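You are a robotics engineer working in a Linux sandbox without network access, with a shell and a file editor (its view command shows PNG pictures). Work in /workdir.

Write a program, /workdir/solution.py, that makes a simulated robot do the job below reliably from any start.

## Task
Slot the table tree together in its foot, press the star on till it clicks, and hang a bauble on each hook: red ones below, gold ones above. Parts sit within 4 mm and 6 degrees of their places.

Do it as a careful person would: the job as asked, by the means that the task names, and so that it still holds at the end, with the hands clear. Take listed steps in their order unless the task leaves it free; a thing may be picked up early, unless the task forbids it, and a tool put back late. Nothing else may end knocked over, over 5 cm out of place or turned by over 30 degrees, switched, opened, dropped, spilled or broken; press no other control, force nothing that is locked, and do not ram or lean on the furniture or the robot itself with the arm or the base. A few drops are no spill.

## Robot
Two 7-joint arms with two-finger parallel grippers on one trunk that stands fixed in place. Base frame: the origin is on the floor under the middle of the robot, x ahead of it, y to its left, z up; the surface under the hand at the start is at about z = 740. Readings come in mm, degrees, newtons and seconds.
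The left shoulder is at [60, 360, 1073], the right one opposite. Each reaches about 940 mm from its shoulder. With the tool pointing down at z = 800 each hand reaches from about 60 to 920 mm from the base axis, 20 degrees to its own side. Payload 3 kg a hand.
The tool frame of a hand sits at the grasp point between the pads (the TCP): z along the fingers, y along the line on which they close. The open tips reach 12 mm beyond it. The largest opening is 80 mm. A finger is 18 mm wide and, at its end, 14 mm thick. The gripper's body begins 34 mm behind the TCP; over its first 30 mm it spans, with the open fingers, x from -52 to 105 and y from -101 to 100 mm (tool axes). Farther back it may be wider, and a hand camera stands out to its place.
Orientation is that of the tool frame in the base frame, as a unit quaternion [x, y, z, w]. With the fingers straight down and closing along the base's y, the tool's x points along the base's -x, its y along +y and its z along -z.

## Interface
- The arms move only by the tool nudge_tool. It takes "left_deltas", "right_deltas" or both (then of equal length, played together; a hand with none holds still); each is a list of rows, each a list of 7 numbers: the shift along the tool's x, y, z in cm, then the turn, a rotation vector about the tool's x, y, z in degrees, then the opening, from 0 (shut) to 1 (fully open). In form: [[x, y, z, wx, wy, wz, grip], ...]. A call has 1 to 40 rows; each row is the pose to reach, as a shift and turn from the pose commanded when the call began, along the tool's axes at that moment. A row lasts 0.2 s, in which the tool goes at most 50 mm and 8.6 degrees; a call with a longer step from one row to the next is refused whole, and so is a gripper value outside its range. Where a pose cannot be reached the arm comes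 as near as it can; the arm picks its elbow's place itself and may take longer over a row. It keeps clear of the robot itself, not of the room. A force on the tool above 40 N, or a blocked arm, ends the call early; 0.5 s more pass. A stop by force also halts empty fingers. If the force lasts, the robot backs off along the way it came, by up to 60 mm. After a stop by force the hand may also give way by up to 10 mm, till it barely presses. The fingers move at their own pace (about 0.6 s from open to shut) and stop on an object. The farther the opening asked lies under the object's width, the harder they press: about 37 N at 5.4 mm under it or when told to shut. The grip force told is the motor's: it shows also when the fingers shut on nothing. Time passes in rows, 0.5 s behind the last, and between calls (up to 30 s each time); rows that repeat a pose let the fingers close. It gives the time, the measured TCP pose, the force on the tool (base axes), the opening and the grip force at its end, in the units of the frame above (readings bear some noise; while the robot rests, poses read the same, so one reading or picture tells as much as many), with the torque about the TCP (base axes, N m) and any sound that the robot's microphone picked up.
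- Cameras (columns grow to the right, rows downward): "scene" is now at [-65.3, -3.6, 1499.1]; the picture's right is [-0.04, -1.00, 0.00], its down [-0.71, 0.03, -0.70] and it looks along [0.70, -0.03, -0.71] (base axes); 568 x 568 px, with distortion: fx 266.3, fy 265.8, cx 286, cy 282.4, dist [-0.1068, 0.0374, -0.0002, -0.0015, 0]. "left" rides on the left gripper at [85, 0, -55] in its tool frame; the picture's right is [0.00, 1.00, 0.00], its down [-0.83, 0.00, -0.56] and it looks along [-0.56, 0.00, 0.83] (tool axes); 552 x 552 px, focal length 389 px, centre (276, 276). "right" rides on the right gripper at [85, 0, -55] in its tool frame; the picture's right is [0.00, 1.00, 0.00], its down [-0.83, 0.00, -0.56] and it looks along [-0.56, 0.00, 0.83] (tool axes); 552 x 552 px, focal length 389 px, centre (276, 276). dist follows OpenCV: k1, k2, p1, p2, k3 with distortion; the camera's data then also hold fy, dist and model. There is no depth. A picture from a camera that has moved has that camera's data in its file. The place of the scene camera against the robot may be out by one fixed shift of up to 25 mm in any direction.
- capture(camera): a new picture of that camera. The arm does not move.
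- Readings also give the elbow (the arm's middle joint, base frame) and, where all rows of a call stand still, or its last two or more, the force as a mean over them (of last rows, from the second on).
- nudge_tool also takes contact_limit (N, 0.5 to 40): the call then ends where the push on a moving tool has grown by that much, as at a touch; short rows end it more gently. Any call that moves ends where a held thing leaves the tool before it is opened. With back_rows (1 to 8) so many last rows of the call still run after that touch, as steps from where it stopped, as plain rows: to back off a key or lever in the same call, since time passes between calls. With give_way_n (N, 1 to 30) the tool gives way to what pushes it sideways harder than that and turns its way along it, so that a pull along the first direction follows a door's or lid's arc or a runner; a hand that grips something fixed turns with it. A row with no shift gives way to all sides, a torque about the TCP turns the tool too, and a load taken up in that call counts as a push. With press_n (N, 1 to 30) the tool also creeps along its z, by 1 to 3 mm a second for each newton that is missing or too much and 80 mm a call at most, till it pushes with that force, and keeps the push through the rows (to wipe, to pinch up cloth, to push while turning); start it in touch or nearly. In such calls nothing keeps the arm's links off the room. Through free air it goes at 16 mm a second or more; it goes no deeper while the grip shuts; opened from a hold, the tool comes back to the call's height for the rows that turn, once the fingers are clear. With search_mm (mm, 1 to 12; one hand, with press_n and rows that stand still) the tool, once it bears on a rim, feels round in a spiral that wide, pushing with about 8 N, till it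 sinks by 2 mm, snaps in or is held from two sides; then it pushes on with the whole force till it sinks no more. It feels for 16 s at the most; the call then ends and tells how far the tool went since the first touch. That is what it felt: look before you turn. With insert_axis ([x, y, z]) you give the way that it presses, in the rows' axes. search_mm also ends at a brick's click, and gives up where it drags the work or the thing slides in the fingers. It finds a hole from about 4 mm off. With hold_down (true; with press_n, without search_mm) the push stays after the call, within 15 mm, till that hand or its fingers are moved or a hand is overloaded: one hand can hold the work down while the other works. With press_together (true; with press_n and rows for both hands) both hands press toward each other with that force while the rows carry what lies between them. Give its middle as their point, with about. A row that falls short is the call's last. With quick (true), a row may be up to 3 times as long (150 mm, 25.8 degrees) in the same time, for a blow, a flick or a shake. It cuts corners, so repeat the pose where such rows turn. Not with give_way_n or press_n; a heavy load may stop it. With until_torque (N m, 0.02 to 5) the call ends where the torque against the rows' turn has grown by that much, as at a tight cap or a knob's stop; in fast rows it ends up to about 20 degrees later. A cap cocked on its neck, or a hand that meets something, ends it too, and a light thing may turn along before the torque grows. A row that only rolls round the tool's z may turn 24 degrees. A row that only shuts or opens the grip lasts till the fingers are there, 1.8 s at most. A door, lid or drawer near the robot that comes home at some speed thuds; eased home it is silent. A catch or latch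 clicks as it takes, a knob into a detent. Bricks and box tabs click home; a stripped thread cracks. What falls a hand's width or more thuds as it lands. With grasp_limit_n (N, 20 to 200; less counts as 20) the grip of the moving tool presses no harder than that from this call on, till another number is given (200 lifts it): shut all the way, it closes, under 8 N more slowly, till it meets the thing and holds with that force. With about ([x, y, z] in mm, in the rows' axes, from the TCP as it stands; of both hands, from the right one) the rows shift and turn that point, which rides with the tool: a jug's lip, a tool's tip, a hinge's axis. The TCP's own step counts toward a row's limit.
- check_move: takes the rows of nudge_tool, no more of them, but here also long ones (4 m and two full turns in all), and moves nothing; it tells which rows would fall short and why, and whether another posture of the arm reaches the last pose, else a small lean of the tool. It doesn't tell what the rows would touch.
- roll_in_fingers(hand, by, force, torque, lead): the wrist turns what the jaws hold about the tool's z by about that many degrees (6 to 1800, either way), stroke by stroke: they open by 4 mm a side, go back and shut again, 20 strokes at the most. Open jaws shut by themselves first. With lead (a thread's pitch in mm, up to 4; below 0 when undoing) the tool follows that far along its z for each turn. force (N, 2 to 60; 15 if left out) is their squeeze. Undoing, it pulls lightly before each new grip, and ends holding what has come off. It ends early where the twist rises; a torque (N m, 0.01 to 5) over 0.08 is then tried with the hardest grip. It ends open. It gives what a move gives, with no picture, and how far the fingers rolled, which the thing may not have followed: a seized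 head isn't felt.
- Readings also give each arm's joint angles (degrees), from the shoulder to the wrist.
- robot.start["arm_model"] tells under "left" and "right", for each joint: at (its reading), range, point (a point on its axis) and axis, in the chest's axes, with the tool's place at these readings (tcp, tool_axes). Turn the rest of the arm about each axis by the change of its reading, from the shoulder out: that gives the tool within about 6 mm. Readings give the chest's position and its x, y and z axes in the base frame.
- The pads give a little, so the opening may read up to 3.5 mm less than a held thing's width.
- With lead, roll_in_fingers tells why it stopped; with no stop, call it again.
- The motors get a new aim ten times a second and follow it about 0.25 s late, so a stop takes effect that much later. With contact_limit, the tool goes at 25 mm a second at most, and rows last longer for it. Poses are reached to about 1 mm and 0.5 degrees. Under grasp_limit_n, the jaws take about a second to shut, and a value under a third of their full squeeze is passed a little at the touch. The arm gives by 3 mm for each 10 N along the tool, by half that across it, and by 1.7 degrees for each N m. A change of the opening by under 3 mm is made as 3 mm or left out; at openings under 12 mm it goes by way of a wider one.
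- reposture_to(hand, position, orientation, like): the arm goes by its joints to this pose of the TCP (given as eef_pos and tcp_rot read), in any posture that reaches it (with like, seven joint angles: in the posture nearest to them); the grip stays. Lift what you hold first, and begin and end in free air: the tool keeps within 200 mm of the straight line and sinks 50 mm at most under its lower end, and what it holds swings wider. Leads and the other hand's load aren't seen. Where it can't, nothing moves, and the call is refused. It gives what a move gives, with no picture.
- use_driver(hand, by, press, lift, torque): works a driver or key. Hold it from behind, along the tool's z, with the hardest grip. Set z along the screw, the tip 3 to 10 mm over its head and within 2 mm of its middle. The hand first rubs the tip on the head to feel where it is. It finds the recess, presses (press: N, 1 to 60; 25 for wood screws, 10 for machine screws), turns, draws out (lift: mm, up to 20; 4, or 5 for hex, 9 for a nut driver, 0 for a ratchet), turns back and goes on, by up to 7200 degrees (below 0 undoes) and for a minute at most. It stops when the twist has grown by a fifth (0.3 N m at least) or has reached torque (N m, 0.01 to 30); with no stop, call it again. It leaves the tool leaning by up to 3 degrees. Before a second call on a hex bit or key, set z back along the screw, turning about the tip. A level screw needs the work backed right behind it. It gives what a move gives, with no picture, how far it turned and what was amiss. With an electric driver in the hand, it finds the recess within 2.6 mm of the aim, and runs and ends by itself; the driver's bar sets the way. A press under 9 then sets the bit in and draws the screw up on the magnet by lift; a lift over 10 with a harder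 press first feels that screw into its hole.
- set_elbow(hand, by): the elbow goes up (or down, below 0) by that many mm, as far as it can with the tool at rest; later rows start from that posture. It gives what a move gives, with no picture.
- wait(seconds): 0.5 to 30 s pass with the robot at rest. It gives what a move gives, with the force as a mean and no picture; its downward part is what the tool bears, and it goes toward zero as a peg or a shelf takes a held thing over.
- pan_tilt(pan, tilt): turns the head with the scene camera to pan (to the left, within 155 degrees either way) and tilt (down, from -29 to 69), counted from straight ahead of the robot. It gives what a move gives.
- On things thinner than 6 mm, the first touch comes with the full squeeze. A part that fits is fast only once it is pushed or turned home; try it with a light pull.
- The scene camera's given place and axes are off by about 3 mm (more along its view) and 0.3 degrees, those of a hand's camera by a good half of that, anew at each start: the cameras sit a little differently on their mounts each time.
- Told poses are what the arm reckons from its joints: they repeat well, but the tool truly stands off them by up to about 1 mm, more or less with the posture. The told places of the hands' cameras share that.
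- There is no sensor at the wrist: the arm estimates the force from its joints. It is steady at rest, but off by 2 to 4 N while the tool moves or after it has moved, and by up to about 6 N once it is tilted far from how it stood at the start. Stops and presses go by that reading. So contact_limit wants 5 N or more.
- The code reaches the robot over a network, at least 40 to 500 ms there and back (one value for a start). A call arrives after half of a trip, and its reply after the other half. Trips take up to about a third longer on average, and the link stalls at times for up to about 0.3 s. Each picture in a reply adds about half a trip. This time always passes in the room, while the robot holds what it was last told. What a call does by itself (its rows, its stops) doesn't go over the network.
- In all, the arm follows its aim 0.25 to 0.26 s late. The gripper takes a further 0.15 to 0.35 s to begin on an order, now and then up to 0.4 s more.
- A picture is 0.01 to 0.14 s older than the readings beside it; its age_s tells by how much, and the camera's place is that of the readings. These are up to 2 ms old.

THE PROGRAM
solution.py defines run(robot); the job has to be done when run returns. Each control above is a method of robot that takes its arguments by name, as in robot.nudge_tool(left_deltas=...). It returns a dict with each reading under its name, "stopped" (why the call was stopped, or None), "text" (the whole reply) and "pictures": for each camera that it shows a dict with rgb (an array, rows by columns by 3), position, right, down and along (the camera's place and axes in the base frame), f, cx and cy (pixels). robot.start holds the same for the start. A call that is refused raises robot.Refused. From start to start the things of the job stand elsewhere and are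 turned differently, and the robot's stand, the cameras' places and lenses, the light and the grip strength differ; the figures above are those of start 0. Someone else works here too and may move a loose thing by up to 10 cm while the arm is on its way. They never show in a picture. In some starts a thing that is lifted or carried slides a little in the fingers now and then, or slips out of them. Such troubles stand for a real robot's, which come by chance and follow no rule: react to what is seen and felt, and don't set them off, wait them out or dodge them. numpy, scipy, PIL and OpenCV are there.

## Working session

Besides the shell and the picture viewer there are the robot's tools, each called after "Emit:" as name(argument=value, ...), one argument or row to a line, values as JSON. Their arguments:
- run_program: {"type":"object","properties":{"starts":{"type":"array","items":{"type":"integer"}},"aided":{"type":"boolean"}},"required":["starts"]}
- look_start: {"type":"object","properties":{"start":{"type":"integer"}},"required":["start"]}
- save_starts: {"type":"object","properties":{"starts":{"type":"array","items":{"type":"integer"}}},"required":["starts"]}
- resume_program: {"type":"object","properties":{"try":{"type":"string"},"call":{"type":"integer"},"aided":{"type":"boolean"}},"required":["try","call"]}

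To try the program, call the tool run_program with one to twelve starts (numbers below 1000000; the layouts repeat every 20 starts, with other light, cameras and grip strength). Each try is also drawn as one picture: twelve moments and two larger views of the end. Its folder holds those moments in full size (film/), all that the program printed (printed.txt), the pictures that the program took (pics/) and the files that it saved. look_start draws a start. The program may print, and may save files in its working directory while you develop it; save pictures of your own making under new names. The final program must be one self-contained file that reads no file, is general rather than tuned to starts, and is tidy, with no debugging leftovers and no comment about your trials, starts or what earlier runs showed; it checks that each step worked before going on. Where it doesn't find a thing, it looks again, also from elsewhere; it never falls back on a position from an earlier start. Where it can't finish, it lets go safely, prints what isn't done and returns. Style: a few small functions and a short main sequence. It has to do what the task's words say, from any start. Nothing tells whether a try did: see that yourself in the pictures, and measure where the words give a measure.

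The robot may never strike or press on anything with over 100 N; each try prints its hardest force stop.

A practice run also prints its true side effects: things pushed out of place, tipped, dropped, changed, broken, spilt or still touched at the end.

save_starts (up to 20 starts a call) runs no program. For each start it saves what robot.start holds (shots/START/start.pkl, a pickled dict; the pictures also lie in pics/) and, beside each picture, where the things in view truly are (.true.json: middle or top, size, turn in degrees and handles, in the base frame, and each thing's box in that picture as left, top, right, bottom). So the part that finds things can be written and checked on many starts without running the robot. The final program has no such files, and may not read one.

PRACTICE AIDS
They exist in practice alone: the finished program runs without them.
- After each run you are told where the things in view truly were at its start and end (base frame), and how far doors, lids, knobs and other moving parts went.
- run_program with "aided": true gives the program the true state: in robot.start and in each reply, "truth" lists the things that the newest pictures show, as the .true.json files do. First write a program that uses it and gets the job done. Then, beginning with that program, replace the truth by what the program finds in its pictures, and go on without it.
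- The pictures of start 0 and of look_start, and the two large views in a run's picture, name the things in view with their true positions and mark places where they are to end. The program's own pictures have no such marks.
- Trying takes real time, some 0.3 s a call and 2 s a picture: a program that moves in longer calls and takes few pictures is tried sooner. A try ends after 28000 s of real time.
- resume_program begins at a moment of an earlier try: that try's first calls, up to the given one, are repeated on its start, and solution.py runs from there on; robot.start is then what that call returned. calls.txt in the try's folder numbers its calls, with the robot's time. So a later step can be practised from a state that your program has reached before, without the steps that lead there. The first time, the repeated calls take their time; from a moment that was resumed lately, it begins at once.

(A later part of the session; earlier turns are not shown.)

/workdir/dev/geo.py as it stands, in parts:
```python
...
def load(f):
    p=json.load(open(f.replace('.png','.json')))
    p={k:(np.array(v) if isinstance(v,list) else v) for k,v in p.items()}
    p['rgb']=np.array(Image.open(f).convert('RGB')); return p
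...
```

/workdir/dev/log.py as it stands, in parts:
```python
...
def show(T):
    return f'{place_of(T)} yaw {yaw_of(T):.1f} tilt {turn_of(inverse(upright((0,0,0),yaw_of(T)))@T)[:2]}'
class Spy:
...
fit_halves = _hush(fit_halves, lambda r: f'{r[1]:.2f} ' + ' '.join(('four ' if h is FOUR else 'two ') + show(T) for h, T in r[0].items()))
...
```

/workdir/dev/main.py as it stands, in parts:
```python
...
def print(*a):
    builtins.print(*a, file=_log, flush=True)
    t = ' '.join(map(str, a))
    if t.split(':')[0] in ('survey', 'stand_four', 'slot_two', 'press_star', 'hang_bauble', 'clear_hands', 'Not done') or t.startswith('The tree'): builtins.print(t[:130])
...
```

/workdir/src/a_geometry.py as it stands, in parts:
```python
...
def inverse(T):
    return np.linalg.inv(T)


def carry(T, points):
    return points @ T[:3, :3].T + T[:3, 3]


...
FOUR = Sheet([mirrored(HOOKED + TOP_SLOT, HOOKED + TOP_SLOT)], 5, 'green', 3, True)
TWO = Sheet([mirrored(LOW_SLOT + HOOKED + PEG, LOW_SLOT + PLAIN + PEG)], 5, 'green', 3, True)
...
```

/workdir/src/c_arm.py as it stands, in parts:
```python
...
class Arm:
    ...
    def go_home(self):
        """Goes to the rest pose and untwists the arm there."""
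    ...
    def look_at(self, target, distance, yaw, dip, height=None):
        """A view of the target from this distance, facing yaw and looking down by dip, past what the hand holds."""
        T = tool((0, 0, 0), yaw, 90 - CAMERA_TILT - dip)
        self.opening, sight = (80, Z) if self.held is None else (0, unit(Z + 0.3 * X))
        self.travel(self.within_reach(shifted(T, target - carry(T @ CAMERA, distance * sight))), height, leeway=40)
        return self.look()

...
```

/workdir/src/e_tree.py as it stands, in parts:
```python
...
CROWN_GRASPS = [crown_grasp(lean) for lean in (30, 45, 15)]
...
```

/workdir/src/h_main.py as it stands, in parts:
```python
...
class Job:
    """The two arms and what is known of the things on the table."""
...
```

```bash
cd /workdir && cat src/e_tree.py src/f_star.py src/g_baubles.py src/h_main.py
```

```text
# ---------------------------------------------------------------- slotting the halves together

def crown_grasp(lean, back=0):
    """Grasp on the faces of a half's crown, beside its middle, where the other half leaves room for the fingers."""
    return tool((17 + lean / 13, 0, 181 - lean / 5), 180, lean) @ pose(-back * Z)


CROWN_GRASPS = [crown_grasp(lean) for lean in (30, 45, 15)]
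DRAG_GRASPS = [(tool((0, -6.5, 52), 90, 50), 80, 44), (crown_grasp(45, 6), 32, 5), (crown_grasp(30, 4), 32, 5)]
RACK_OUTLINE = np.array([(x, y, 0) for x in np.linspace(-105, 105, 11) for y in np.linspace(-85, 85, 9)]
                        + [(-16, -170, 0)])


def crown_slack(arm, half_pose):
    return max(arm.slack(half_pose @ grasp) for grasp in CROWN_GRASPS)


def rack_goal(arm, half, rack, home, foot):
    """The pose nearest to its home, clear of the foot, at which the rack has this half well within reach."""
    def gap(T):
        return np.linalg.norm(carry(inverse(foot) @ T, RACK_OUTLINE)[:, :2], axis=1).min() - FOOT_HALF * np.sqrt(2)

    back = arm.facing(home) + 180
    moves = itertools.product(range(0, 200, 8), range(-20, 21, 10), range(-60, 61, 10))
    for far, turn, way in sorted(moves, key=lambda move: max(move[0], 1.7 * abs(move[1])) + 0.1 * move[0]):
        goal = shifted(home, far * heading(back + way)) @ pose(turn=turn * Z)
        if (crown_slack(arm, goal @ IN_RACK[half]) > 24
                and min(map(gap, between(rack, [goal], 10, 5))) > min(12, gap(rack) - 1)):
            return goal
    raise Trouble('there is no room to slide the rack within reach')


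def slide_rack(arm, handle, goal):
    """Slides the rack to a goal by the two-hook half, which stands in it at the pose handle."""
    for grasp, opening, width in DRAG_GRASPS:
        start, end = handle @ grasp, goal @ IN_RACK[TWO] @ grasp
        if arm.can_reach(start @ pose(-45 * Z), start, end):
            arm.take(handle, model(TWO), grasp, opening, width, then=[end], entry=-45 * start[:3, 2])
            try:
                return arm.move(shifted(end, (start[2, 3] - end[2, 3]) * Z), step=8, turn=2.5)
            finally:
                arm.let_go(opening)
    raise Trouble('the rack is out of reach')


def bring_within_reach(job, half):
    """Slides the rack, if need be, so that the half can be taken and the rack is left near its home."""
    for _ in range(3):
        poses = find_in_rack(job.left, IN_RACK if half is FOUR else {TWO: pose()}, job.near['rack'], job.foot)
        now = poses[TWO] @ inverse(IN_RACK[TWO])
        now = upright(place_of(now), yaw_of(now))
        job.near['rack'] = [place_of(poses[TWO])]
        home = now if job.rack_home is None else job.rack_home
        far, angle = apart(home, now)
        if crown_slack(job.left, poses[half]) > 12 and (half is FOUR or (far < 44 and angle < 26)):
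            return poses[half]
        job.rack_home, goal = home, rack_goal(job.left, half, now, home, job.foot)
        slide_rack(job.left, poses[TWO], goal)
        job.near['rack'] = [place_of(goal)]
    raise Trouble('the rack does not follow the hand')


def take_half(job, half):
    """Lifts a half out of the rack by its crown."""
    arm, found, seat = job.left, bring_within_reach(job, half), job.foot @ IN_FOOT[half]
    if half is FOUR:
        found = found @ pose(turn=180 * round(wrap(225 - yaw_of(found)) / 180) * Z)
    for grasp in CROWN_GRASPS:
        start = found @ grasp
        if arm.slack(seat @ grasp) > 8 and arm.can_reach(start, shifted(start, 25 * Z)):
            arm.take(found, model(half), grasp, 32, 5)
            arm.move(shifted(arm.pose, 25 * Z), step=6)
            return arm.move(arm.within_reach(shifted(arm.pose, 135 * Z + 45 * found[:3, 0])), step=25)
    raise Trouble('the half is out of reach')


def inspect_half(job, half):
    """Holds the half up short of the foot, where the other hand's camera sees how it lies in the fingers."""
    left, right, held = job.left, job.right, job.left.held
    left.travel(tool(place_of(job.foot) + 130 * heading(150) + 400 * Z, -30, 15), step=25, turn=6)
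    view = right.look_at(carry(left.pose @ held, 100 * Z), 340, 60, 5)
    right.go_home()
    seen, share, _ = fit([view], model(half), left.pose @ held, (4, 3, 4, 0.5, 4, 0.5), 10)
    require(share > 0.45, 'the half is not in the hand')
    pinch, slip = place_of(inverse(held)), inverse(left.pose @ held) @ seen
    slide = (carry(slip, pinch) - pinch) * (1, 0, 1)
    left.held = held @ pose(pinch + slide * (np.abs(slide) > 3.5), turn_of(slip) * Y) @ pose(-pinch)
    return left.held


def lower_half(arm, held, seat):
    """Lowers the held half into the foot, feeling for the slot on either side, and lets it go."""
    for miss in (0, 0, 1, -1, 2, -2):
        goal = seat @ pose(miss * Y)
        arm.move(shifted(goal, (FOOT_DEPTH + 7) * Z) @ inverse(held), step=10, stay=1)
        down = place_of(goal) - place_of(arm.pose @ held)
        touched = arm.push(shifted(arm.pose, down + (FOOT_DEPTH + 5) * Z), shifted(arm.pose, down - 4 * Z),
                           step=1.5, contact_limit=6)
        height = (inverse(seat) @ arm.pose @ held)[2, 3]
        require(arm.held is not None and (touched or height > -3), 'the half has not met the foot')
        if height < 6:
            return arm.let_go(32)
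    raise Trouble('the half does not find its slot')


def stand_four(job):
    """Stands the four-hook half in the foot."""
    arm = job.left
    if arm.held is None:
        take_half(job, FOUR)
    held = inspect_half(job, FOUR)
    foot, share, _ = fit([arm.look()], FOOT_MODEL, job.foot, (3, 3, 0, 0, 0, 2), 4)
    if share < 0.6 or apart(foot, job.foot)[0] > 2.5 or apart(foot, job.foot)[1] > 2:
        job.set_foot(find_foot(arm, [place_of(job.foot)]))
    arm.travel(shifted(job.foot, 60 * Z) @ inverse(held), then=[job.foot @ inverse(held)], step=25, turn=6)
    lower_half(arm, held, job.foot)
    job.tree = {FOUR: job.foot}


def slot_two(job):
    """Slides the two-hook half down over the four-hook half and into the foot."""
    arm = job.left
    if arm.held is None:
        job.tree = find_tree(arm, job.tree)
        take_half(job, TWO)
    held = inspect_half(job, TWO)
    view = arm.look()
    tree, share = fit_halves([view], job.tree)
    if share < 0.45:
        tree, share = fit_halves([view], spot_tree(view, job.tree) or job.tree)
    require(share > 0.45, 'the four-hook half does not show')
    if apart(tree[FOUR], job.tree[FOUR])[0] > 4:
        job.tree = tree
    four = job.tree[FOUR]
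    job.foot = upright((*carry(four, 100 * Z)[:2], four[2, 3]), yaw_of(four))
    seat = job.foot @ IN_FOOT[TWO]
    arm.travel(shifted(seat, (TREE_TOP + 25) * Z) @ inverse(held), then=[seat @ inverse(held)], step=25, turn=6)
    arm.move(shifted(seat, (TREE_TOP + 6) * Z) @ inverse(held), step=10, stay=1)
    caught = arm.push(shifted(seat, (FOOT_DEPTH + 7) * Z) @ inverse(held), step=3, contact_limit=8)
    require(not caught, 'the halves do not slide together')
    lower_half(arm, held, seat)
    job.tree[TWO] = seat
    arm.go_home()


# ---------------------------------------------------------------- pressing the star on

STAR_GRASP = tool(36 * Z, 0, 20)


def take_star(job):
    arm, star = job.right, find_star(job.right, job.near['board'])
    star = star @ pose(turn=180 * round(wrap(45 - yaw_of(star)) / 180) * Z)
    arm.take(star, model(STAR, SOCKET), STAR_GRASP, 32, 8)
    arm.move(shifted(arm.pose, 20 * Z), arm.within_reach(shifted(arm.pose, 60 * Z)), step=10)


def sight_peg(view, tree, star):
    """Where the tree's top lies from the star's socket in this view: true across the view, rough along it."""
    across = np.cross(Z, place_of(star) - place_of(view.pose))
    half = max(tree, key=lambda half: abs(across @ tree[half][:3, 0]))
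    covers = [(other, T) for other, T in tree.items() if other is not half] + [(STAR, star)]
    seen, share, _ = fit([view], model(half), tree[half], (3, 3, 3, 0, 0, 0), 6, covers, FOOT_Z + 130)
    socket, socket_share, _ = fit([view], model(SOCKET), star, (3, 3, 3, 0, 0, 0), 5)
    require(min(share, socket_share) > 0.4, 'the star is not over the peg')
    return carry(seen, TREE_TOP * Z) - place_of(socket)


def line_up_star(job, top):
    """Sights the held star over the peg with both cameras. Gives the way from its socket to the tree's top."""
    right, left, held = job.right, job.left, job.right.held
    for hover in (30, 20, 20, 20):
        right.move(shifted(top, (hover + 4) * Z) @ inverse(held), shifted(top, hover * Z) @ inverse(held), stay=1)
        own = right.look(at_load=True)
        side = left.look_at(place_of(top) + 20 * Z, 270, yaw_of(top) - 65, 15) if hover == 30 else left.look()
        star, share, _ = fit([side], model(STAR, SOCKET), right.pose @ held, (4, 3, 4, 0, 5, 0), 8)
        require(share > 0.3, 'the star is not in the hand')
        tilt = turn_of(inverse(right.pose @ held) @ star)[1]
        rays = [place_of(top) - place_of(view.pose) for view in (own, side)]
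        a, b = (unit(np.cross(Z, ray)) for ray in rays)
        c = unit(np.cross(rays[1], b))
        own_way, side_way = sight_peg(own, job.tree, right.pose @ held), sight_peg(side, job.tree, star)
        way = np.linalg.solve([a, b, c], [a @ own_way, b @ side_way, c @ side_way])
        print('way', way, tilt)
        if hover == 20 and np.hypot(*way[:2]) < 1.2 and abs(tilt) < 2:
            return way
        star = right.pose @ held @ pose(turn=tilt * (abs(tilt) > 1.5) * Y)
        held = right.held = inverse(right.pose) @ shifted(star, place_of(top) - way - place_of(star))
    raise Trouble('the star does not line up with the peg')


def press_star(job):
    """Sets the star on the peg and presses it till it clicks."""
    arm = job.right
    job.tree = find_tree(arm, job.tree)
    if arm.held is None:
        take_star(job)
    top = upright(carry(job.tree[TWO], TREE_TOP * Z), arm.facing(job.foot) - 40)
    arm.travel(shifted(top, 34 * Z) @ inverse(arm.held), then=[top @ inverse(arm.held)])
    arm.heard, held = '', arm.held
    for _ in range(4):
        way = line_up_star(job, top)
        seat = shifted(arm.pose, way)
        arm.push(shifted(seat, 16 * Z), shifted(seat, -2 * Z), step=1.5, contact_limit=6)
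        require(arm.held is not None, 'the star has left the hand')
        print('star depth', arm.pose[2, 3] - seat[2, 3])
        if arm.pose[2, 3] - seat[2, 3] < 7:
            break
    else:
        raise Trouble('the star does not find the peg')
    down = (-arm.pose[2, :3]).tolist()
    for force in (15, 23, 30, 35):
        if 'snap' not in arm.heard:
            arm.push(arm.pose, stay=8, press_n=force, insert_axis=down)
    arm.push(arm.pose, stay=8, press_n=2, insert_axis=down)
    require('snap' in arm.heard, 'the star does not click')
    job.star = inverse(job.tree[TWO]) @ top
    arm.let_go(32)
    job.left.go_home()


# ---------------------------------------------------------------- hanging the baubles

RING_GRASP = tool(BALL_DROP * Z, 0, 40) @ pose(-6 * Z)
SIDES = {'far': (FOUR, 180), 'left': (TWO, 0), 'near': (FOUR, 0)}


def side_pose(tree, side):
    """The frame of the half that bears this side's hooks, with x toward them."""
    half, turn = SIDES[side]
    return tree[half] @ pose(turn=turn * Z)


def on_hook(side, colour, out=0, up=0):
    """The pose of a bauble that hangs in its notch, or so far out from there and above."""
    return side @ pose(NOTCH[colour] + (out, 0, up + 0.4 - RING_HOLE - BALL_DROP), 180 * Z)


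def bauble_points(baubles):
    return [carry(T, z * Z) for _, T in baubles for z in (0, BALL_DROP - 3)]


def loose_baubles(job, colour):
    hanging = [on_hook(side_pose(job.tree, side), kind) for side, kind in job.hung]
    baubles = find_baubles(job.right, colour, job.near['board'], hanging)
    job.near['board'] = [np.mean([place_of(T) for _, T in baubles], axis=0)]
    return baubles


def turn_tree(job, angle):
    """Turns the tree in its foot by the star, as far toward this angle as the wrist allows."""
    arm, star = job.right, job.tree[TWO] @ job.star
    star = upright(place_of(star), yaw_of(star))
    for stroke, lean in itertools.product((angle, angle / 2, angle / 4), (0, 15, 30)):
        grasps = [tool(38 * Z, flip, lean) for flip in (0, 180)]
        grasp = min(grasps, key=lambda grasp: abs(wrap(arm.roll(star @ grasp) + stroke / 2)))
        arc = [star @ pose(turn=a * Z) @ grasp for a in np.linspace(0, stroke, 2 + int(abs(stroke) / 5))]
        if arm.can_reach(*arc):
            arm.take(star, model(STAR, SOCKET), grasp, 32, 8, then=arc)
            start = arm.pose
            try:
                return arm.move(*arc[1:])
            finally:
                done = bearing(arm.pose[:3, 1]) - bearing(start[:3, 1])
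                job.tree = {half: turned(T, done, place_of(star)) for half, T in job.tree.items()}
                arm.let_go(32)
    raise Trouble('the star is out of reach')


def bring_round(job, side, baubles):
    """Turns the tree till the hand gets at this side's hooks, clear of the wall and of the loose baubles."""
    def room(T):
        hands = [on_hook(T, colour, out) @ RING_GRASP for colour in NOTCH for out in (0, 20, 40)]
        return min(min(hand_gap(H, bauble_points(baubles)) - BALL_RADIUS, wall_gap(H), job.right.slack(H) - 10)
                   for H in hands)

    ahead = job.right.facing(job.tree[FOUR]) + 180
    for _ in range(4):
        now = side_pose(job.tree, side)
        if abs(wrap(yaw_of(now) - ahead)) < 45 and room(now) > 3:
            return
        liked = job.foot_yaw if side == 'near' else ahead
        ways = [ahead + turn for turn in range(-40, 41, 5)]
        way = min(ways, key=lambda way: (-min(room(upright(place_of(now), way)), 12), abs(wrap(way - liked))))
        turn_tree(job, wrap(way - yaw_of(now) - 60) + 60)
        job.tree = find_tree(job.right, job.tree)
    raise Trouble('the tree does not come round')


def take_bauble(arm, colour, baubles):
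    """Lifts the bauble of this colour that the hand gets at best."""
    def room(T):
        others = bauble_points([other for other in baubles if apart(other[1], T)[0] > 5])
        return min(hand_gap(T @ RING_GRASP, others) - BALL_RADIUS, wall_gap(T @ RING_GRASP))

    choices = [T @ pose(turn=180 * round(wrap(30 - yaw_of(T)) / 180) * Z) for kind, T in baubles if kind == colour]
    bauble = min(choices, key=lambda T: (room(T) < 0, place_of(T) @ T[:3, 0]))
    views = [arm.look_at(carry(bauble, 10 * Z), 170, yaw_of(bauble) - 20, 45, LOW_Z)]
    bauble, share, _ = fit(views, bauble_model(colour), bauble, (2, 2, 0.5, 0, 0, 5), 4)
    require(share > 0.3, 'the bauble is no longer where it was seen')
    arm.take(bauble, bauble_model(colour), RING_GRASP, 34, 20, LOW_Z - 20)
    arm.move(shifted(arm.pose, 20 * Z), arm.within_reach(shifted(arm.pose, 60 * Z)), step=15, leeway=20)


def sight_hook(job, side, colour):
    """Looks how the held bauble lies in the fingers, and whether the tree still stands where it did."""
    arm, view = job.right, job.right.look(at_load=True)
    require(arm.held is not None, 'the bauble has left the hand')
    seen, share, _ = fit([view], bauble_model(colour), arm.pose @ arm.held, (1, 1, 3, 3, 3, 0), 5)
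    require(share > 0.25, 'the bauble does not show in the hand')
    print('inhand', show(inverse(arm.pose @ arm.held) @ seen))
    arm.held = inverse(arm.pose) @ seen
    view.hide_thing(arm.load, seen)
    along, across = (FOUR, TWO) if SIDES[side][0] is FOUR else (TWO, FOUR)
    half, share, _ = fit([view], model(across), job.tree[across], (2, 2, 2, 0, 0, 0), 5,
                         [(along, job.tree[along])], FOOT_Z + 18)
    print('across', show(inverse(job.tree[across]) @ half), share)
    return share > 0.3 and apart(half, job.tree[across])[0] < 3.5


def thread_bauble(job, side, colour):
    """Passes the held bauble's ring over the tip of its hook, lowers it into the notch and lets it go."""
    def grip(out, up):
        return on_hook(side_pose(job.tree, side), colour, out, up) @ inverse(arm.held)

    arm = job.right
    out, _, up = NOTCH['gold'] + (55, 0, 15) - NOTCH[colour]
    arm.travel(grip(out, up), LOW_Z, then=[grip(18, 6.5), grip(0, 6.5), grip(0, 0), grip(70, 30)])
    require(sight_hook(job, side, colour), 'the tree has moved')
    arm.move(grip(18, 6.5), step=10)
    arm.move(grip(0, 6.5), step=4, stay=1)
    arm.move(grip(0, 0.5), step=2, stay=1)
    arm.let_go(32, away=70 * side_pose(job.tree, side)[:3, 0] + 30 * Z)


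def hang_bauble(job, side, colour):
    """Hangs a bauble of this colour on its hook on this side of the tree."""
    arm = job.right
    job.tree = find_tree(arm, job.tree)
    if arm.held is None:
        baubles = loose_baubles(job, colour)
        bring_round(job, side, baubles)
        take_bauble(arm, colour, baubles)
    thread_bauble(job, side, colour)
    place = on_hook(side_pose(job.tree, side), colour)
    seen, share, _ = fit([arm.look()], bauble_model(colour), place, (1.5, 2, 3, 3, 3, 3), 5)
    print('hung', show(inverse(place) @ seen), share)
    require(share > 0.25, 'the bauble does not hang on its hook')
    job.hung.append((side, colour))


# ---------------------------------------------------------------- the job

TRIES = 4


class Job:
    """The two arms and what is known of the things on the table."""

    def __init__(self, robot):
        self.robot, self.left, self.right = robot, Arm(robot, 'left'), Arm(robot, 'right')
        self.foot = self.foot_yaw = self.rack_home = self.tree = self.star = None
        self.near, self.hung = {}, []

    def set_foot(self, foot):
        """Takes the slot for the four-hook half that lies most nearly along the wall, with x toward the robot."""
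        self.foot_yaw = 225 + wrap(yaw_of(foot) - 225, 90)
        self.foot = upright(place_of(foot), self.foot_yaw)


def survey(job):
    """Sees roughly where things are, and calibrates both hand cameras on the foot."""
    clear_hands(job)
    scene = View(job.robot.capture(camera='scene')['pictures']['scene'])
    foot, _ = spot_foot(scene)
    greens = sorted(blobs(scene, 'green', RACK_Z + 105), key=lambda blob: -blob[1])
    reds = [p for p, area in blobs(scene, 'red', BALL_Z) if area < 1500 and p @ WALL < WALL_LIMIT[1][0]]
    job.near = {'foot': [] if foot is None else [place_of(foot)], 'rack': [p - 105 * Z for p, _ in greens[:1]],
                'board': [np.median(reds, axis=0)] if reds else []}
    job.near['foot'] = [place_of(find_foot(job.right, job.near['foot']))]
    job.right.go_home()
    job.set_foot(find_foot(job.left, job.near['foot']))


def draw_back(job):
    """Takes both hands out of the work after a step has gone wrong."""
    reply = job.robot.wait(seconds=1)
    for arm in (job.left, job.right):
        arm.read(reply)
        if arm.held is None:
            arm.jaws(max(arm.opening, 34))
            arm.push(arm.pose @ pose(-30 * Z), step=15)
            arm.go_home()


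def succeeds(job, step, *details):
    """Carries out a step, afresh each time that it goes wrong. Tells whether it worked."""
    for attempt in range(TRIES):
        try:
            if attempt:
                draw_back(job)
            step(job, *details)
            return True
        except (Trouble, job.robot.Refused) as trouble:
            print(f'{step.__name__}: {trouble}')
    return False


def clear_hands(job):
    for arm in (job.left, job.right):
        if arm.held is not None:
            arm.put_back()
        arm.go_home()


def run(robot):
    job = Job(robot)
    steps = [('find the foot', survey), ('stand the four-hook half in the foot', stand_four),
             ('slot the two-hook half in', slot_two), ('press the star on', press_star)]
    steps += [(f'hang a {colour} bauble on the {side} side', hang_bauble, side, colour)
              for side in SIDES for colour in NOTCH]
    while steps and succeeds(job, *steps[0][1:]):
        steps.pop(0)
    succeeds(job, clear_hands)
    print('Not done: ' + ', '.join(step[0] for step in steps) + '.' if steps else 'The tree is done.')
```

```bash
cd /workdir && cat build.py dev/log.py dev/main.py dev/off.py dev/lg.sh dev/drops.py; ls dev runs | head -100
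```

```text
import sys,glob
src=''.join(open(f).read() for f in sorted(glob.glob('/workdir/src/*.py')))
for f in sys.argv[1:]: src+='\n'+open(f).read()
open('/workdir/solution.py','w').write(src.rstrip()+'\n')
np.set_printoptions(precision=1, suppress=True, linewidth=200)
def show(T):
    return f'{place_of(T)} yaw {yaw_of(T):.1f} tilt {turn_of(inverse(upright((0,0,0),yaw_of(T)))@T)[:2]}'
class Spy:
    def __init__(s, robot):
        s.r, s.start, s.Refused, s.n, s.truth, s.verbose = robot, robot.start, robot.Refused, 0, {}, True
        s.note(robot.start)
    def note(s, r):
        s.t = r.get('time_s', getattr(s, '__dict__').get('t', 0))
        for t in r.get('truth') or []: s.truth[t['name']] = t
    def __getattr__(s, name):
        f = getattr(s.r, name)
        def call(**kw):
            r = f(**kw); s.n += 1; s.note(r)
            if name == 'nudge_tool':
                d = 'left' if 'left_deltas' in kw else 'right'
                w = r[d + '_gripper_width']; o = s.__dict__.setdefault('grip', {})
                if kw[d + '_deltas'][-1][6] == 0 and d not in o: o[d] = (r['time_s'], r[d + '_eef_pos']); print(f'  #{s.n} GRIP {d} w={w} t={r["time_s"]} p={r[d + "_eef_pos"]}')
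                if kw[d + '_deltas'][-1][6] > 0: o.pop(d, 0)
            if name == 'nudge_tool':
                d = 'left' if 'left_deltas' in kw else 'right'
                o = {k: v for k, v in kw.items() if 'deltas' not in k}
                extra = [l for l in r['text'].split('\n') if not l.startswith(('left', 'right', 'time_s', 'chest', 'head'))]
                if s.verbose or o or r['stopped'] or 'heard' in r['text']:
                    print(f"  #{s.n} t={r['time_s']} {d[0]} {len(kw[d+'_deltas'])} {o or ''} p={r[d+'_eef_pos']} F={r[d+'_force']} w={r[d+'_gripper_width']} q={[round(q) for q in r[d+'_joint angles']]} {' | '.join(extra)[:330]}")
            elif name == 'check_move' and 'every row is in reach' not in r['text']:
                print(f'  #{s.n} check', r['text'][:200].replace('\n', ' '))
            elif name == 'reposture_to': print(f'  #{s.n} reposture', kw['hand'], r['time_s'], r[kw['hand'] + '_joint angles'], r['stopped'])
            elif name == 'capture' and s.verbose: print(f'  #{s.n} capture', kw)
            return r
        return call
_init = View.__init__
def _keep(self, picture, mount=None):
    _init(self, picture, mount); self.rgb = np.asarray(picture['rgb'])
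View.__init__ = _keep
def overlay(views, shapes, T, covers, floor, name):
    out = []
    for v in views:
        pts, nrm, edge = trace(v, shapes, T, 0.5, covers, floor)
        allp = np.concatenate([v.project(carry(T @ l, list(sh.edges(carry(inverse(T @ l), place_of(v.pose))))[0])).reshape(-1, 2) for sh, l in shapes] + [v.project(place_of(T))[None]])
        lo, hi = np.maximum(allp.min(0) - 25, 0).astype(int), np.minimum(allp.max(0) + 25, 551).astype(int)
        if min(hi - lo) < 5: continue
        k = min(6, 480 / max(hi - lo)); im = v.rgb.copy(); im[v.blind > 0] //= 2
        im = cv2.resize(np.ascontiguousarray(im[lo[1]:hi[1], lo[0]:hi[0], ::-1]), None, fx=k, fy=k, interpolation=cv2.INTER_CUBIC)
        px = v.project(carry(T, pts))
        for p, m in zip(px, np.sum(px * nrm, 1) - edge):
            cv2.circle(im, tuple(int(c) for c in ((p - lo + 0.5) * k - 0.5).round()), 1, (255, 255, 0) if abs(m) < 1.2 else (255, 0, 255), -1)
        pad = np.zeros((484, im.shape[1] + 4, 3), np.uint8); pad[:im.shape[0], :im.shape[1]] = im[:484]; out.append(pad)
    if out: cv2.imwrite(name + '.jpg', np.hstack(out), [1, 88])
_fit, _count, _quiet, _shares = fit, [0], [0], []
def fit(views, shapes, guess, spread, reach, covers=(), floor=TABLE_Z, **kw):
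    T, share, mount = _fit(views, shapes, guess, spread, reach, covers, floor, **kw)
    if _quiet[0]: return T, share, mount
    _count[0] += 1
    import sys
    print(f'  fit{_count[0]} {sys._getframe(1).f_code.co_name} {shapes[0][0].colour} n={len(views)} share={share:.2f} {show(T)}' + (f' mount {place_of(mount)} {turn_of(mount).round(2).tolist()}' if kw else ''))
    if share < 0.6: overlay(views, shapes, T, covers, floor, f'fit{_count[0]}')
    return T, share, mount
def lit(T): return f'pose({place_of(T).round(2).tolist()}, {turn_of(T).round(3).tolist()})'
def _hush(f, tell):
    def g(*a, **k):
        _quiet[0] += 1
        try: r = f(*a, **k)
        finally: _quiet[0] -= 1
        print('  ' + f.__name__, tell(r)); return r
    return g
fit_halves = _hush(fit_halves, lambda r: f'{r[1]:.2f} ' + ' '.join(('four ' if h is FOUR else 'two ') + show(T) for h, T in r[0].items()))
spot_baubles = _hush(spot_baubles, lambda r: ' '.join(f'{c[0]}{place_of(T)[:2].round()}{yaw_of(T):.0f}' for c, T in r))
_run, _succeeds = run, succeeds
import builtins, time
_log = open('log.txt', 'w')
def print(*a):
    builtins.print(*a, file=_log, flush=True)
    t = ' '.join(map(str, a))
    if t.split(':')[0] in ('survey', 'stand_four', 'slot_two', 'press_star', 'hang_bauble', 'clear_hands', 'Not done') or t.startswith('The tree'): builtins.print(t[:130])
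def succeeds(job, step, *d):
    print(f'== {step.__name__} {d} call {job.robot.n} t {job.robot.t}')
    import pickle
    pickle.dump({'foot': job.foot, 'foot_yaw': job.foot_yaw, 'rack_home': job.rack_home, 'star': job.star, 'hung': job.hung, 'near': job.near, 'tree': job.tree and {h is FOUR: T for h, T in job.tree.items()}, 'mounts': (job.left.mount, job.right.mount)}, open(f'state{job.robot.n}.pkl', 'wb'))
    return _succeeds(job, step, *d)
def run(robot):
    robot = Spy(robot); robot.verbose = True
    _run(robot)
# offline helpers
import sys,glob,json; sys.path.insert(0,'/workdir/dev')
from geo import load
from lay import layout
exec(''.join(open(f).read() for f in sorted(glob.glob('/workdir/src/*.py'))))
exec(open('/workdir/dev/log.py').read())
import os; os.chdir('/workdir/pics')
#!/bin/bash
# compact log: lg.sh run_folder from_pattern
sed -n "/${2:-==}/,\$p" /workdir/runs/$1/log.txt | grep -v "sight_peg\|spot_baub\|GRIP\|capture" | awk '!/^  #[0-9]+ t=/ || /stopped|heard|limit/' | cut -c1-${3:-170}
def run(robot):
    robot = Spy(robot); robot.verbose = True
    rng = np.random.default_rng(int(abs(robot.start['left_eef_pos'][0] * 100)))
    job = Job(robot); survey(job)
    def drop(arm, by):
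        s = rng.uniform(0.15, 0.8)
        arm.move(shifted(arm.pose, 20 * Z), shifted(arm.pose, 20 * Z + s * by), step=25)
        print('DROP', show(arm.pose @ arm.held)); p = place_of(arm.pose @ arm.held) * (1, 1, 0) + TABLE_Z * Z
        arm.jaws(14 if arm.width < 10 else 30); arm.held = None; arm.read(robot.wait(seconds=2))
        return p
    for half in (FOUR, TWO):
        try:
            arm = job.left
            found = find_in_rack(arm, IN_RACK, job.near['rack'], job.foot) if half is FOUR else found
            T = found[half]
            if half is FOUR: T = T @ pose(turn=180 * round(wrap(225 - yaw_of(T)) / 180) * Z)
            grasp = max(CROWN_GRASPS[:2], key=lambda g: min(arm.slack(T @ g), 20))
            arm.take(T, model(half), grasp, 32, 5)
            p = drop(arm, 135 * Z + 45 * T[:3, 0])
            for turn in (-25, 25): arm.look_at(p, 450, arm.facing(pose(p)) + turn, 58); print('VIEW', robot.n)
        except Trouble as t: print('trouble', t)
    job.left.go_home()
    arm = job.right
    star = find_star(arm, job.near['board']); star = star @ pose(turn=180 * round(wrap(45 - yaw_of(star)) / 180) * Z)
    arm.take(star, model(STAR, SOCKET), STAR_GRASP, 32, 8)
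    drop(arm, 100 * Z)
    for colour in ('red', 'gold', 'red'):
        try:
            baubles = find_baubles(arm, colour, job.near['board'], [])
            T = min([T @ pose(turn=180 * round(wrap(30 - yaw_of(T)) / 180) * Z) for k, T in baubles if k == colour], key=lambda T: place_of(T) @ T[:3, 0])
            arm.take(T, bauble_model(colour), RING_GRASP, 34, 20, LOW_Z)
            drop(arm, 100 * Z)
        except Trouble as t: print('trouble', t)
    p = job.near['board'][0]
    for turn in (-25, 25): arm.look_at(p, 350, arm.facing(pose(p)) + turn, 58); print('VIEW', robot.n)
    arm.go_home(); arm = job.left
    for turn in (-25, 25): arm.look_at(p, 350, arm.facing(pose(p)) + turn, 58); print('VIEW', robot.n)
    import pickle; pickle.dump({'mounts': (job.left.mount, job.right.mount), 'foot': job.foot}, open('state.pkl', 'wb'))
dev:
col.py
drops.py
ed.py
ex1.py
ex2.py
ex3.py
ex4.py
ex5.py
ex6.py
ex7.py
geo.py
lay.py
lg.sh
lib0.py
log.py
main.py
mont.py
off.py
t1.py
t2.py
t3.py
t4.py
t5.py
t6.py
t7.py

runs:
002_start1
003_start18
004_start18
005_start18
006_start18
007_start2
008_start2
009_start2
010_start2
011_start2
012_start2
013_start11
013_start2
013_start7
014_start8
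015_start0
016_start17
017_start0
018_start0
019_start0
020_start0
021_start0
022_start0
023_start0
024_start0
025_start0
026_start20
026_start22
027_start22
028_start20
028_start23
029_start20
029_start23
030_start24
030_start25
031_start0
031_start2
031_start3
031_start9
032_start26
032_start27
032_start28
032_start29
032_start30
032_start43
```

```bash
cd /workdir && dev/lg.sh 032_start30 "== slot_two" 200 | head -70; ls runs/032_start30 runs/032_start30/pics | head -150 | tr '\n' ' '
```

```text
== slot_two () call 62 t 101.3
  fit_halves 0.87 four [727.4 -24.9 745.9] yaw -120.4 tilt [-0.1  0.1]
  fit_halves 0.71 two [813.2 259.8 744.3] yaw 41.3 tilt [-0.  -0.1]
  fit_halves 0.82 two [813.3 259.9 744.2] yaw -138.7 tilt [0.  0.1]
  fit_halves 0.14 two [836.  272.7 743.4] yaw 35.7 tilt [1.3 0.2]
  fit_halves 0.18 two [836.4 272.6 742.7] yaw -143.6 tilt [-1.2 -0.3]
  fit_halves 0.82 two [813.3 259.9 744.2] yaw -138.7 tilt [0.  0.1]
  fit_halves 0.71 two [813.3 259.8 744.3] yaw 41.2 tilt [-0.1 -0.1]
  fit8 take green n=1 share=0.67 [813.1 260.  744. ] yaw -138.7 tilt [0.  0.1]
  fit9 inspect_half green n=1 share=0.97 [592.7  52.8 970. ] yaw 150.4 tilt [ -0.  -14.9]
  fit_halves 0.76 four [727.5 -25.6 745.3] yaw -120.4 tilt [-0. -0.]
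  #97 t=160.4 l 40 {'contact_limit': 8} p=[710.8, -15.1, 1021.7] F=[-0.4, -1.7, 0.7] w=5.0 q=[49, 28, -21, 100, 22, 23, -15] stopped in row 39 (left hand): the force on the tool changed by as much as 
slot_two: the halves do not slide together
  fit10 inspect_half green n=1 share=0.97 [592.7  53.5 969.1] yaw 150.0 tilt [  0.1 -14.9]
  fit_halves 0.79 four [726.8 -25.5 745.7] yaw -120.5 tilt [-0.1 -0. ]
  #114 t=191.6 l 40 {'contact_limit': 8} p=[710.4, -14.1, 1021.7] F=[0.4, -1.5, 0.2] w=5.0 q=[48, 28, -20, 100, 20, 25, -14] stopped in row 39 (left hand): the force on the tool changed by as much as 
slot_two: the halves do not slide together
  fit11 inspect_half green n=1 share=0.97 [591.8  53.2 970.3] yaw 150.1 tilt [ -0.2 -15.4]
  fit_halves 0.79 four [727.1 -25.4 745.9] yaw -120.4 tilt [0.1 0. ]
  #131 t=222.8 l 40 {'contact_limit': 8} p=[710.6, -14.5, 1022.2] F=[-0.9, -2.2, 0.8] w=5.0 q=[47, 28, -19, 100, 19, 23, -13] stopped in row 39 (left hand): the force on the tool changed by as much as
slot_two: the halves do not slide together
  fit12 inspect_half green n=1 share=0.97 [594.3  52.6 967.8] yaw 149.8 tilt [  0.1 -14.4]
  fit_halves 0.80 four [726.9 -25.4 745.6] yaw -120.6 tilt [-0.   0.1]
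  #148 t=254.0 l 40 {'contact_limit': 8} p=[711.4, -14.7, 1022.3] F=[2.5, -1.5, 2.1] w=5.0 q=[46, 28, -18, 100, 18, 24, -12] stopped in row 39 (left hand): the force on the tool changed by as much as 
slot_two: the halves do not slide together
== clear_hands () call 148 t 254.0
  #151 t=262.1 l 11 {'contact_limit': 8} p=[798.6, 247.0, 932.9] F=[1.6, -0.8, -0.2] w=5.0 q=[46, 45, -41, 94, 3, 33, 56] stopped in row 9 (left hand): the force on the tool changed by as much as was 
  #156 reposture left 272.1 [5.4, -49.8, 4.7, 166.7, 2.8, 53.2, 7.2] None
Not done: slot the two-hook half in, press the star on, hang a red bauble on the far side, hang a gold bauble on the far side, hang a red bauble on the left side, hang a gold bauble on the left side, 
runs/032_start30: calls.txt film film.png log.txt pics printed.txt solution.py state0.pkl state148.pkl state31.pkl state62.pkl  runs/032_start30/pics: 000_left.json 000_left.png 000_right.json 000_right.png 000_scene.json 000_scene.png 006_scene.json 006_scene.png 009_right.json 009_right.png 013_right.json 013_right.png 017_right.json 017_right.png 020_right.json 020_right.png 026_left.json 026_left.png 030_left.json 030_left.png 033_left.json 033_left.png 037_left.json 037_left.png 040_left.json 040_left.png 044_left.json 044_left.png 047_left.json 047_left.png 052_left.json 052_left.png 064_right.json 064_right.png 068_left.json 068_left.png 080_left.json 080_left.png 083_left.json 083_left.png 087_left.json 087_left.png 090_left.json 090_left.png 094_left.json 094_left.png 098_left.json 098_left.png 109_right.json 109_right.png 113_left.json 113_left.png 129_right.json 129_right.png 132_left.json 132_left.png 149_right.json 149_right.png 152_left.json 152_left.png 169_right.json 169_right.png 172_left.json 172_left.png 
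```

View /workdir/start0/pics/000_scene.png

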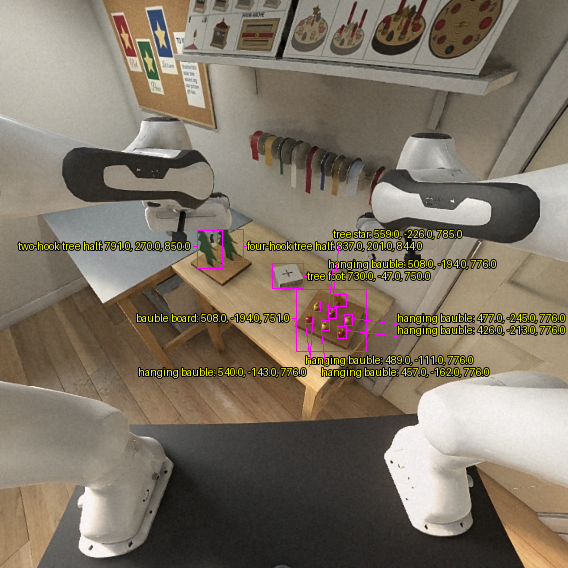

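View /workdir/runs/032_start30/film.png

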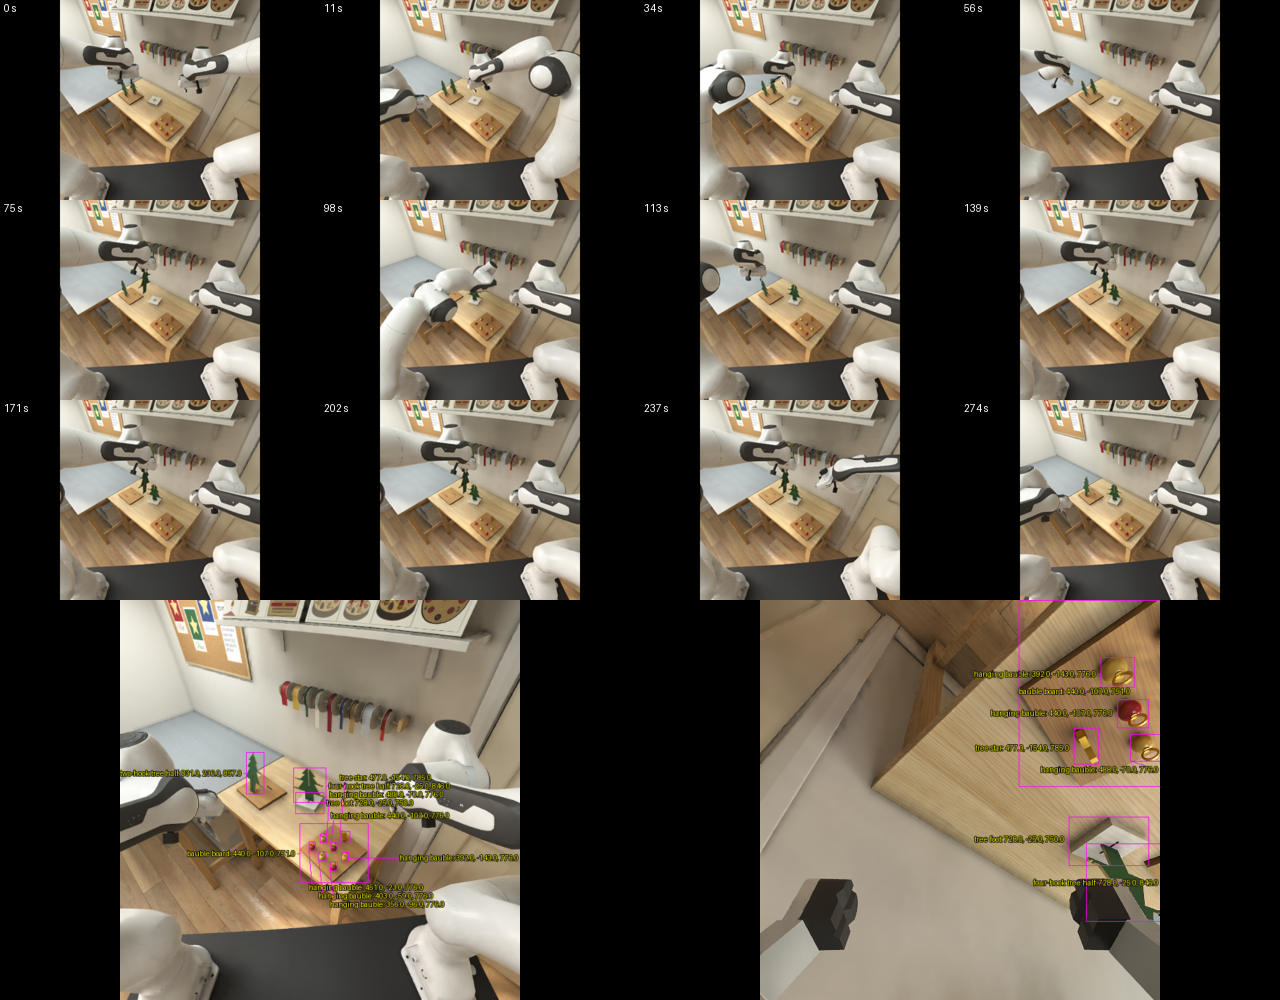

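```bash
cd /workdir && cat runs/032_start30/printed.txt | tail -30; sed -n '/== slot_two/,/#98/p' runs/032_start30/log.txt | cut -c1-420 | tail -14; grep -h "contact_limit': 8" runs/0{28,29,30,32}*/log.txt | cut -c1-200
```

```text
slot_two: the halves do not slide together
slot_two: the halves do not slide together
slot_two: the halves do not slide together
slot_two: the halves do not slide together
Not done: slot the two-hook half in, press the star on, hang a red bauble on the far side, hang a gold bauble on the far side, han
  fit_halves 0.80 four [726.9 -25.4 745.6] yaw -120.6 tilt [-0.   0.1]
  #146 t=244.1 l 9  p=[710.9, -14.9, 1145.7] F=[0.7, -1.6, -0.5] w=5.0 q=[49, 21, -23, 91, 13, 40, -8] 
  #147 t=245.5 l 3  p=[710.6, -14.9, 1126.9] F=[1.5, -2.0, 0.6] w=5.0 q=[49, 22, -22, 93, 14, 37, -9] 
  #148 t=254.0 l 40 {'contact_limit': 8} p=[711.4, -14.7, 1022.3] F=[2.5, -1.5, 2.1] w=5.0 q=[46, 28, -18, 100, 18, 24, -12] stopped in row 39 (left hand): the force on the tool changed by as much as was asked; the commanded pose now lies on the row's line, as far along as the tool got
slot_two: the halves do not slide together
== clear_hands () call 148 t 254.0
  #150 t=259.5 l 22  p=[799.0, 246.7, 950.8] F=[1.9, 0.1, -2.4] w=5.0 q=[46, 43, -42, 94, 3, 35, 56] 
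  #151 t=262.1 l 11 {'contact_limit': 8} p=[798.6, 247.0, 932.9] F=[1.6, -0.8, -0.2] w=5.0 q=[46, 45, -41, 94, 3, 33, 56] stopped in row 9 (left hand): the force on the tool changed by as much as was asked; the commanded pose now lies on the row's line, as far along as the tool got
  #152 t=264.1 l 4  p=[798.6, 247.0, 932.9] F=[1.6, -0.9, -0.3] w=33.9 q=[46, 45, -41, 94, 3, 33, 56] 
  #153 t=265.8 l 4  p=[781.9, 233.3, 971.7] F=[0.5, -0.6, -1.5] w=33.9 q=[50, 39, -44, 97, 1, 36, 58] 
  #155 t=269.9 l 15  p=[370.0, 309.8, 1050.3] F=[0.8, -1.9, -1.1] w=33.9 q=[50, -61, -38, 164, -41, 66, 42] 
  #156 reposture left 272.1 [5.4, -49.8, 4.7, 166.7, 2.8, 53.2, 7.2] None
  #158 t=273.8 r 3  p=[370.0, -309.7, 1049.8] F=[-0.6, -0.1, -0.7] w=80.1 q=[2, -50, 9, 167, 6, 53, 5] 
Not done: slot the two-hook half in, press the star on, hang a red bauble on the far side, hang a gold bauble on the far side, hang a red bauble on the left side, hang a gold bauble on the left side, hang a red bauble on the near side, hang a gold bauble on the near side.
  #98 t=149.5 l 10 {'contact_limit': 8} p=[824.4, 185.4, 934.0] F=[1.0, -0.8, 1.3] w=5.0 q=[36, 49, -26, 76, -11, 47, 75] stopped in row 8 (left hand): the force on the tool changed by as much as was 
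  #98 t=120.7 l 10 {'contact_limit': 8} p=[837.5, 195.0, 921.2] F=[-2.4, -0.7, 1.5] w=4.9 q=[29, 56, -19, 60, -16, 62, 89] 
  #97 t=169.4 l 40 {'contact_limit': 8} p=[724.1, -29.0, 1007.5] F=[-0.2, 0.0, 1.9] w=5.0 q=[41, 35, -18, 85, 45, 48, -73] 
  #98 t=174.6 l 22 {'contact_limit': 8} p=[724.6, -29.4, 942.7] F=[-0.5, -0.7, 1.6] w=5.0 q=[40, 40, -15, 86, 48, 42, -77] 
  #97 t=141.2 l 40 {'contact_limit': 8} p=[737.9, 18.1, 1006.9] F=[-2.7, 0.7, 3.9] w=4.9 q=[34, 29, -8, 97, 24, 26, -31] 
  #98 t=146.2 l 22 {'contact_limit': 8} p=[738.5, 18.2, 942.3] F=[0.5, 1.5, 3.7] w=4.9 q=[32, 35, -5, 98, 26, 20, -34] 
  #396 t=532.1 r 11 {'contact_limit': 8} p=[422.0, -43.9, 794.5] F=[0.1, 1.3, -0.8] w=18.4 q=[-50, -81, 110, 148, 144, 66, -93] 
  #97 t=140.7 l 40 {'contact_limit': 8} p=[710.7, 25.8, 1009.4] F=[-0.3, -1.8, 1.8] w=5.1 q=[40, 26, -16, 100, 42, 34, -61] 
  #98 t=145.8 l 22 {'contact_limit': 8} p=[710.4, 26.5, 942.8] F=[0.2, -1.2, 1.9] w=5.1 q=[37, 32, -12, 101, 46, 28, -66] 
  #363 t=500.5 r 10 {'contact_limit': 8} p=[600.0, -97.5, 794.2] F=[-0.1, -1.4, -0.4] w=18.6 q=[-38, 60, 57, 121, -138, 29, 96] 
  #99 t=136.9 l 40 {'contact_limit': 8} p=[688.6, 34.6, 1009.1] F=[0.6, 2.1, -0.4] w=5.0 q=[40, 22, -15, 106, 40, 32, -62] 
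  #100 t=141.9 l 22 {'contact_limit': 8} p=[688.5, 33.9, 943.6] F=[0.5, 2.0, 0.5] w=5.0 q=[38, 28, -12, 106, 48, 26, -70] 
  #97 t=134.6 l 40 {'contact_limit': 8} p=[698.6, -6.8, 1008.6] F=[0.7, -0.1, -0.5] w=5.1 q=[40, 28, -14, 97, 40, 38, -65] 
  #98 t=139.6 l 22 {'contact_limit': 8} p=[699.1, -6.1, 943.7] F=[2.5, -0.2, 1.0] w=5.1 q=[39, 33, -12, 98, 47, 32, -71] 
  #121 t=208.6 l 40 {'contact_limit': 8} p=[661.6, 11.8, 1009.8] F=[0.7, 0.2, 0.9] w=5.0 q=[78, 28, -50, 112, 40, 23, -20] 
  #122 t=213.9 l 22 {'contact_limit': 8} p=[661.5, 12.5, 944.1] F=[0.1, 0.4, 1.9] w=5.0 q=[71, 33, -40, 112, 50, 16, -29] 
  #97 t=142.2 l 40 {'contact_limit': 8} p=[697.9, -17.0, 1008.5] F=[-1.6, 1.1, 1.6] w=5.0 q=[49, 27, -20, 102, 29, 25, -29] 
  #98 t=147.3 l 22 {'contact_limit': 8} p=[698.1, -16.3, 943.6] F=[-0.6, 0.8, 1.8] w=5.0 q=[46, 33, -16, 102, 36, 19, -35] 
  #115 t=174.0 l 40 {'contact_limit': 8} p=[723.9, 39.4, 1008.1] F=[1.5, 0.8, 2.6] w=5.1 q=[12, 28, 14, 98, 23, 33, -57] 
  #116 t=179.1 l 22 {'contact_limit': 8} p=[723.0, 39.3, 942.3] F=[2.0, 1.7, 2.1] w=5.1 q=[11, 33, 15, 100, 25, 26, -60] 
  #97 t=160.4 l 40 {'contact_limit': 8} p=[710.8, -15.1, 1021.7] F=[-0.4, -1.7, 0.7] w=5.0 q=[49, 28, -21, 100, 22, 23, -15] stopped in row 39 (left hand): the force on the tool changed by as much as 
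  #114 t=191.6 l 40 {'contact_limit': 8} p=[710.4, -14.1, 1021.7] F=[0.4, -1.5, 0.2] w=5.0 q=[48, 28, -20, 100, 20, 25, -14] stopped in row 39 (left hand): the force on the tool changed by as much as 
  #131 t=222.8 l 40 {'contact_limit': 8} p=[710.6, -14.5, 1022.2] F=[-0.9, -2.2, 0.8] w=5.0 q=[47, 28, -19, 100, 19, 23, -13] stopped in row 39 (left hand): the force on the tool changed by as much as
  #148 t=254.0 l 40 {'contact_limit': 8} p=[711.4, -14.7, 1022.3] F=[2.5, -1.5, 2.1] w=5.0 q=[46, 28, -18, 100, 18, 24, -12] stopped in row 39 (left hand): the force on the tool changed by as much as 
  #151 t=262.1 l 11 {'contact_limit': 8} p=[798.6, 247.0, 932.9] F=[1.6, -0.8, -0.2] w=5.0 q=[46, 45, -41, 94, 3, 33, 56] stopped in row 9 (left hand): the force on the tool changed by as much as was 
  #97 t=147.7 l 40 {'contact_limit': 8} p=[739.2, 19.2, 1010.1] F=[-0.4, -1.4, 0.3] w=4.9 q=[34, 29, -8, 97, 22, 26, -30] 
  #98 t=152.7 l 22 {'contact_limit': 8} p=[739.7, 19.2, 944.9] F=[-0.1, -2.6, 1.1] w=4.9 q=[31, 35, -4, 98, 26, 20, -34] 
```

```bash
cd /workdir && cat > dev/t8.py <<'EOF'
def run(robot):
    import pickle
    robot = Spy(robot); robot.verbose = True
    job = Job(robot)
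    st = pickle.load(open('/workdir/runs/032_start30/state62.pkl', 'rb'))
    job.left.mount, job.right.mount = st['mounts']
    job.left.opening = 0
    foot = st['foot']
    for yaw, dip, d, z in ((60, 10, 220, 170), (15, 10, 220, 170), (30, 20, 200, 200)):
        v = job.right.look_at(carry(foot, z * Z), d, yaw, dip)
        four = st['tree'][True]
        two = job.left.pose @ inverse(CROWN_GRASPS[0])
        print('expected', show(two))
        fit_halves([v], {FOUR: four, TWO: two})
    job.right.go_home()
EOF
python build.py dev/log.py dev/t8.py; sed -n 95,99p runs/032_start30/calls.txt | cut -c1-200; grep -n "contact" runs/032_start30/calls.txt | cut -c1-150 | head
```

```text
95 150.4 s nudge_tool
96 151.8 s nudge_tool
97 160.4 s nudge_tool
98 162.2 s wait
99 163.8 s nudge_tool
```

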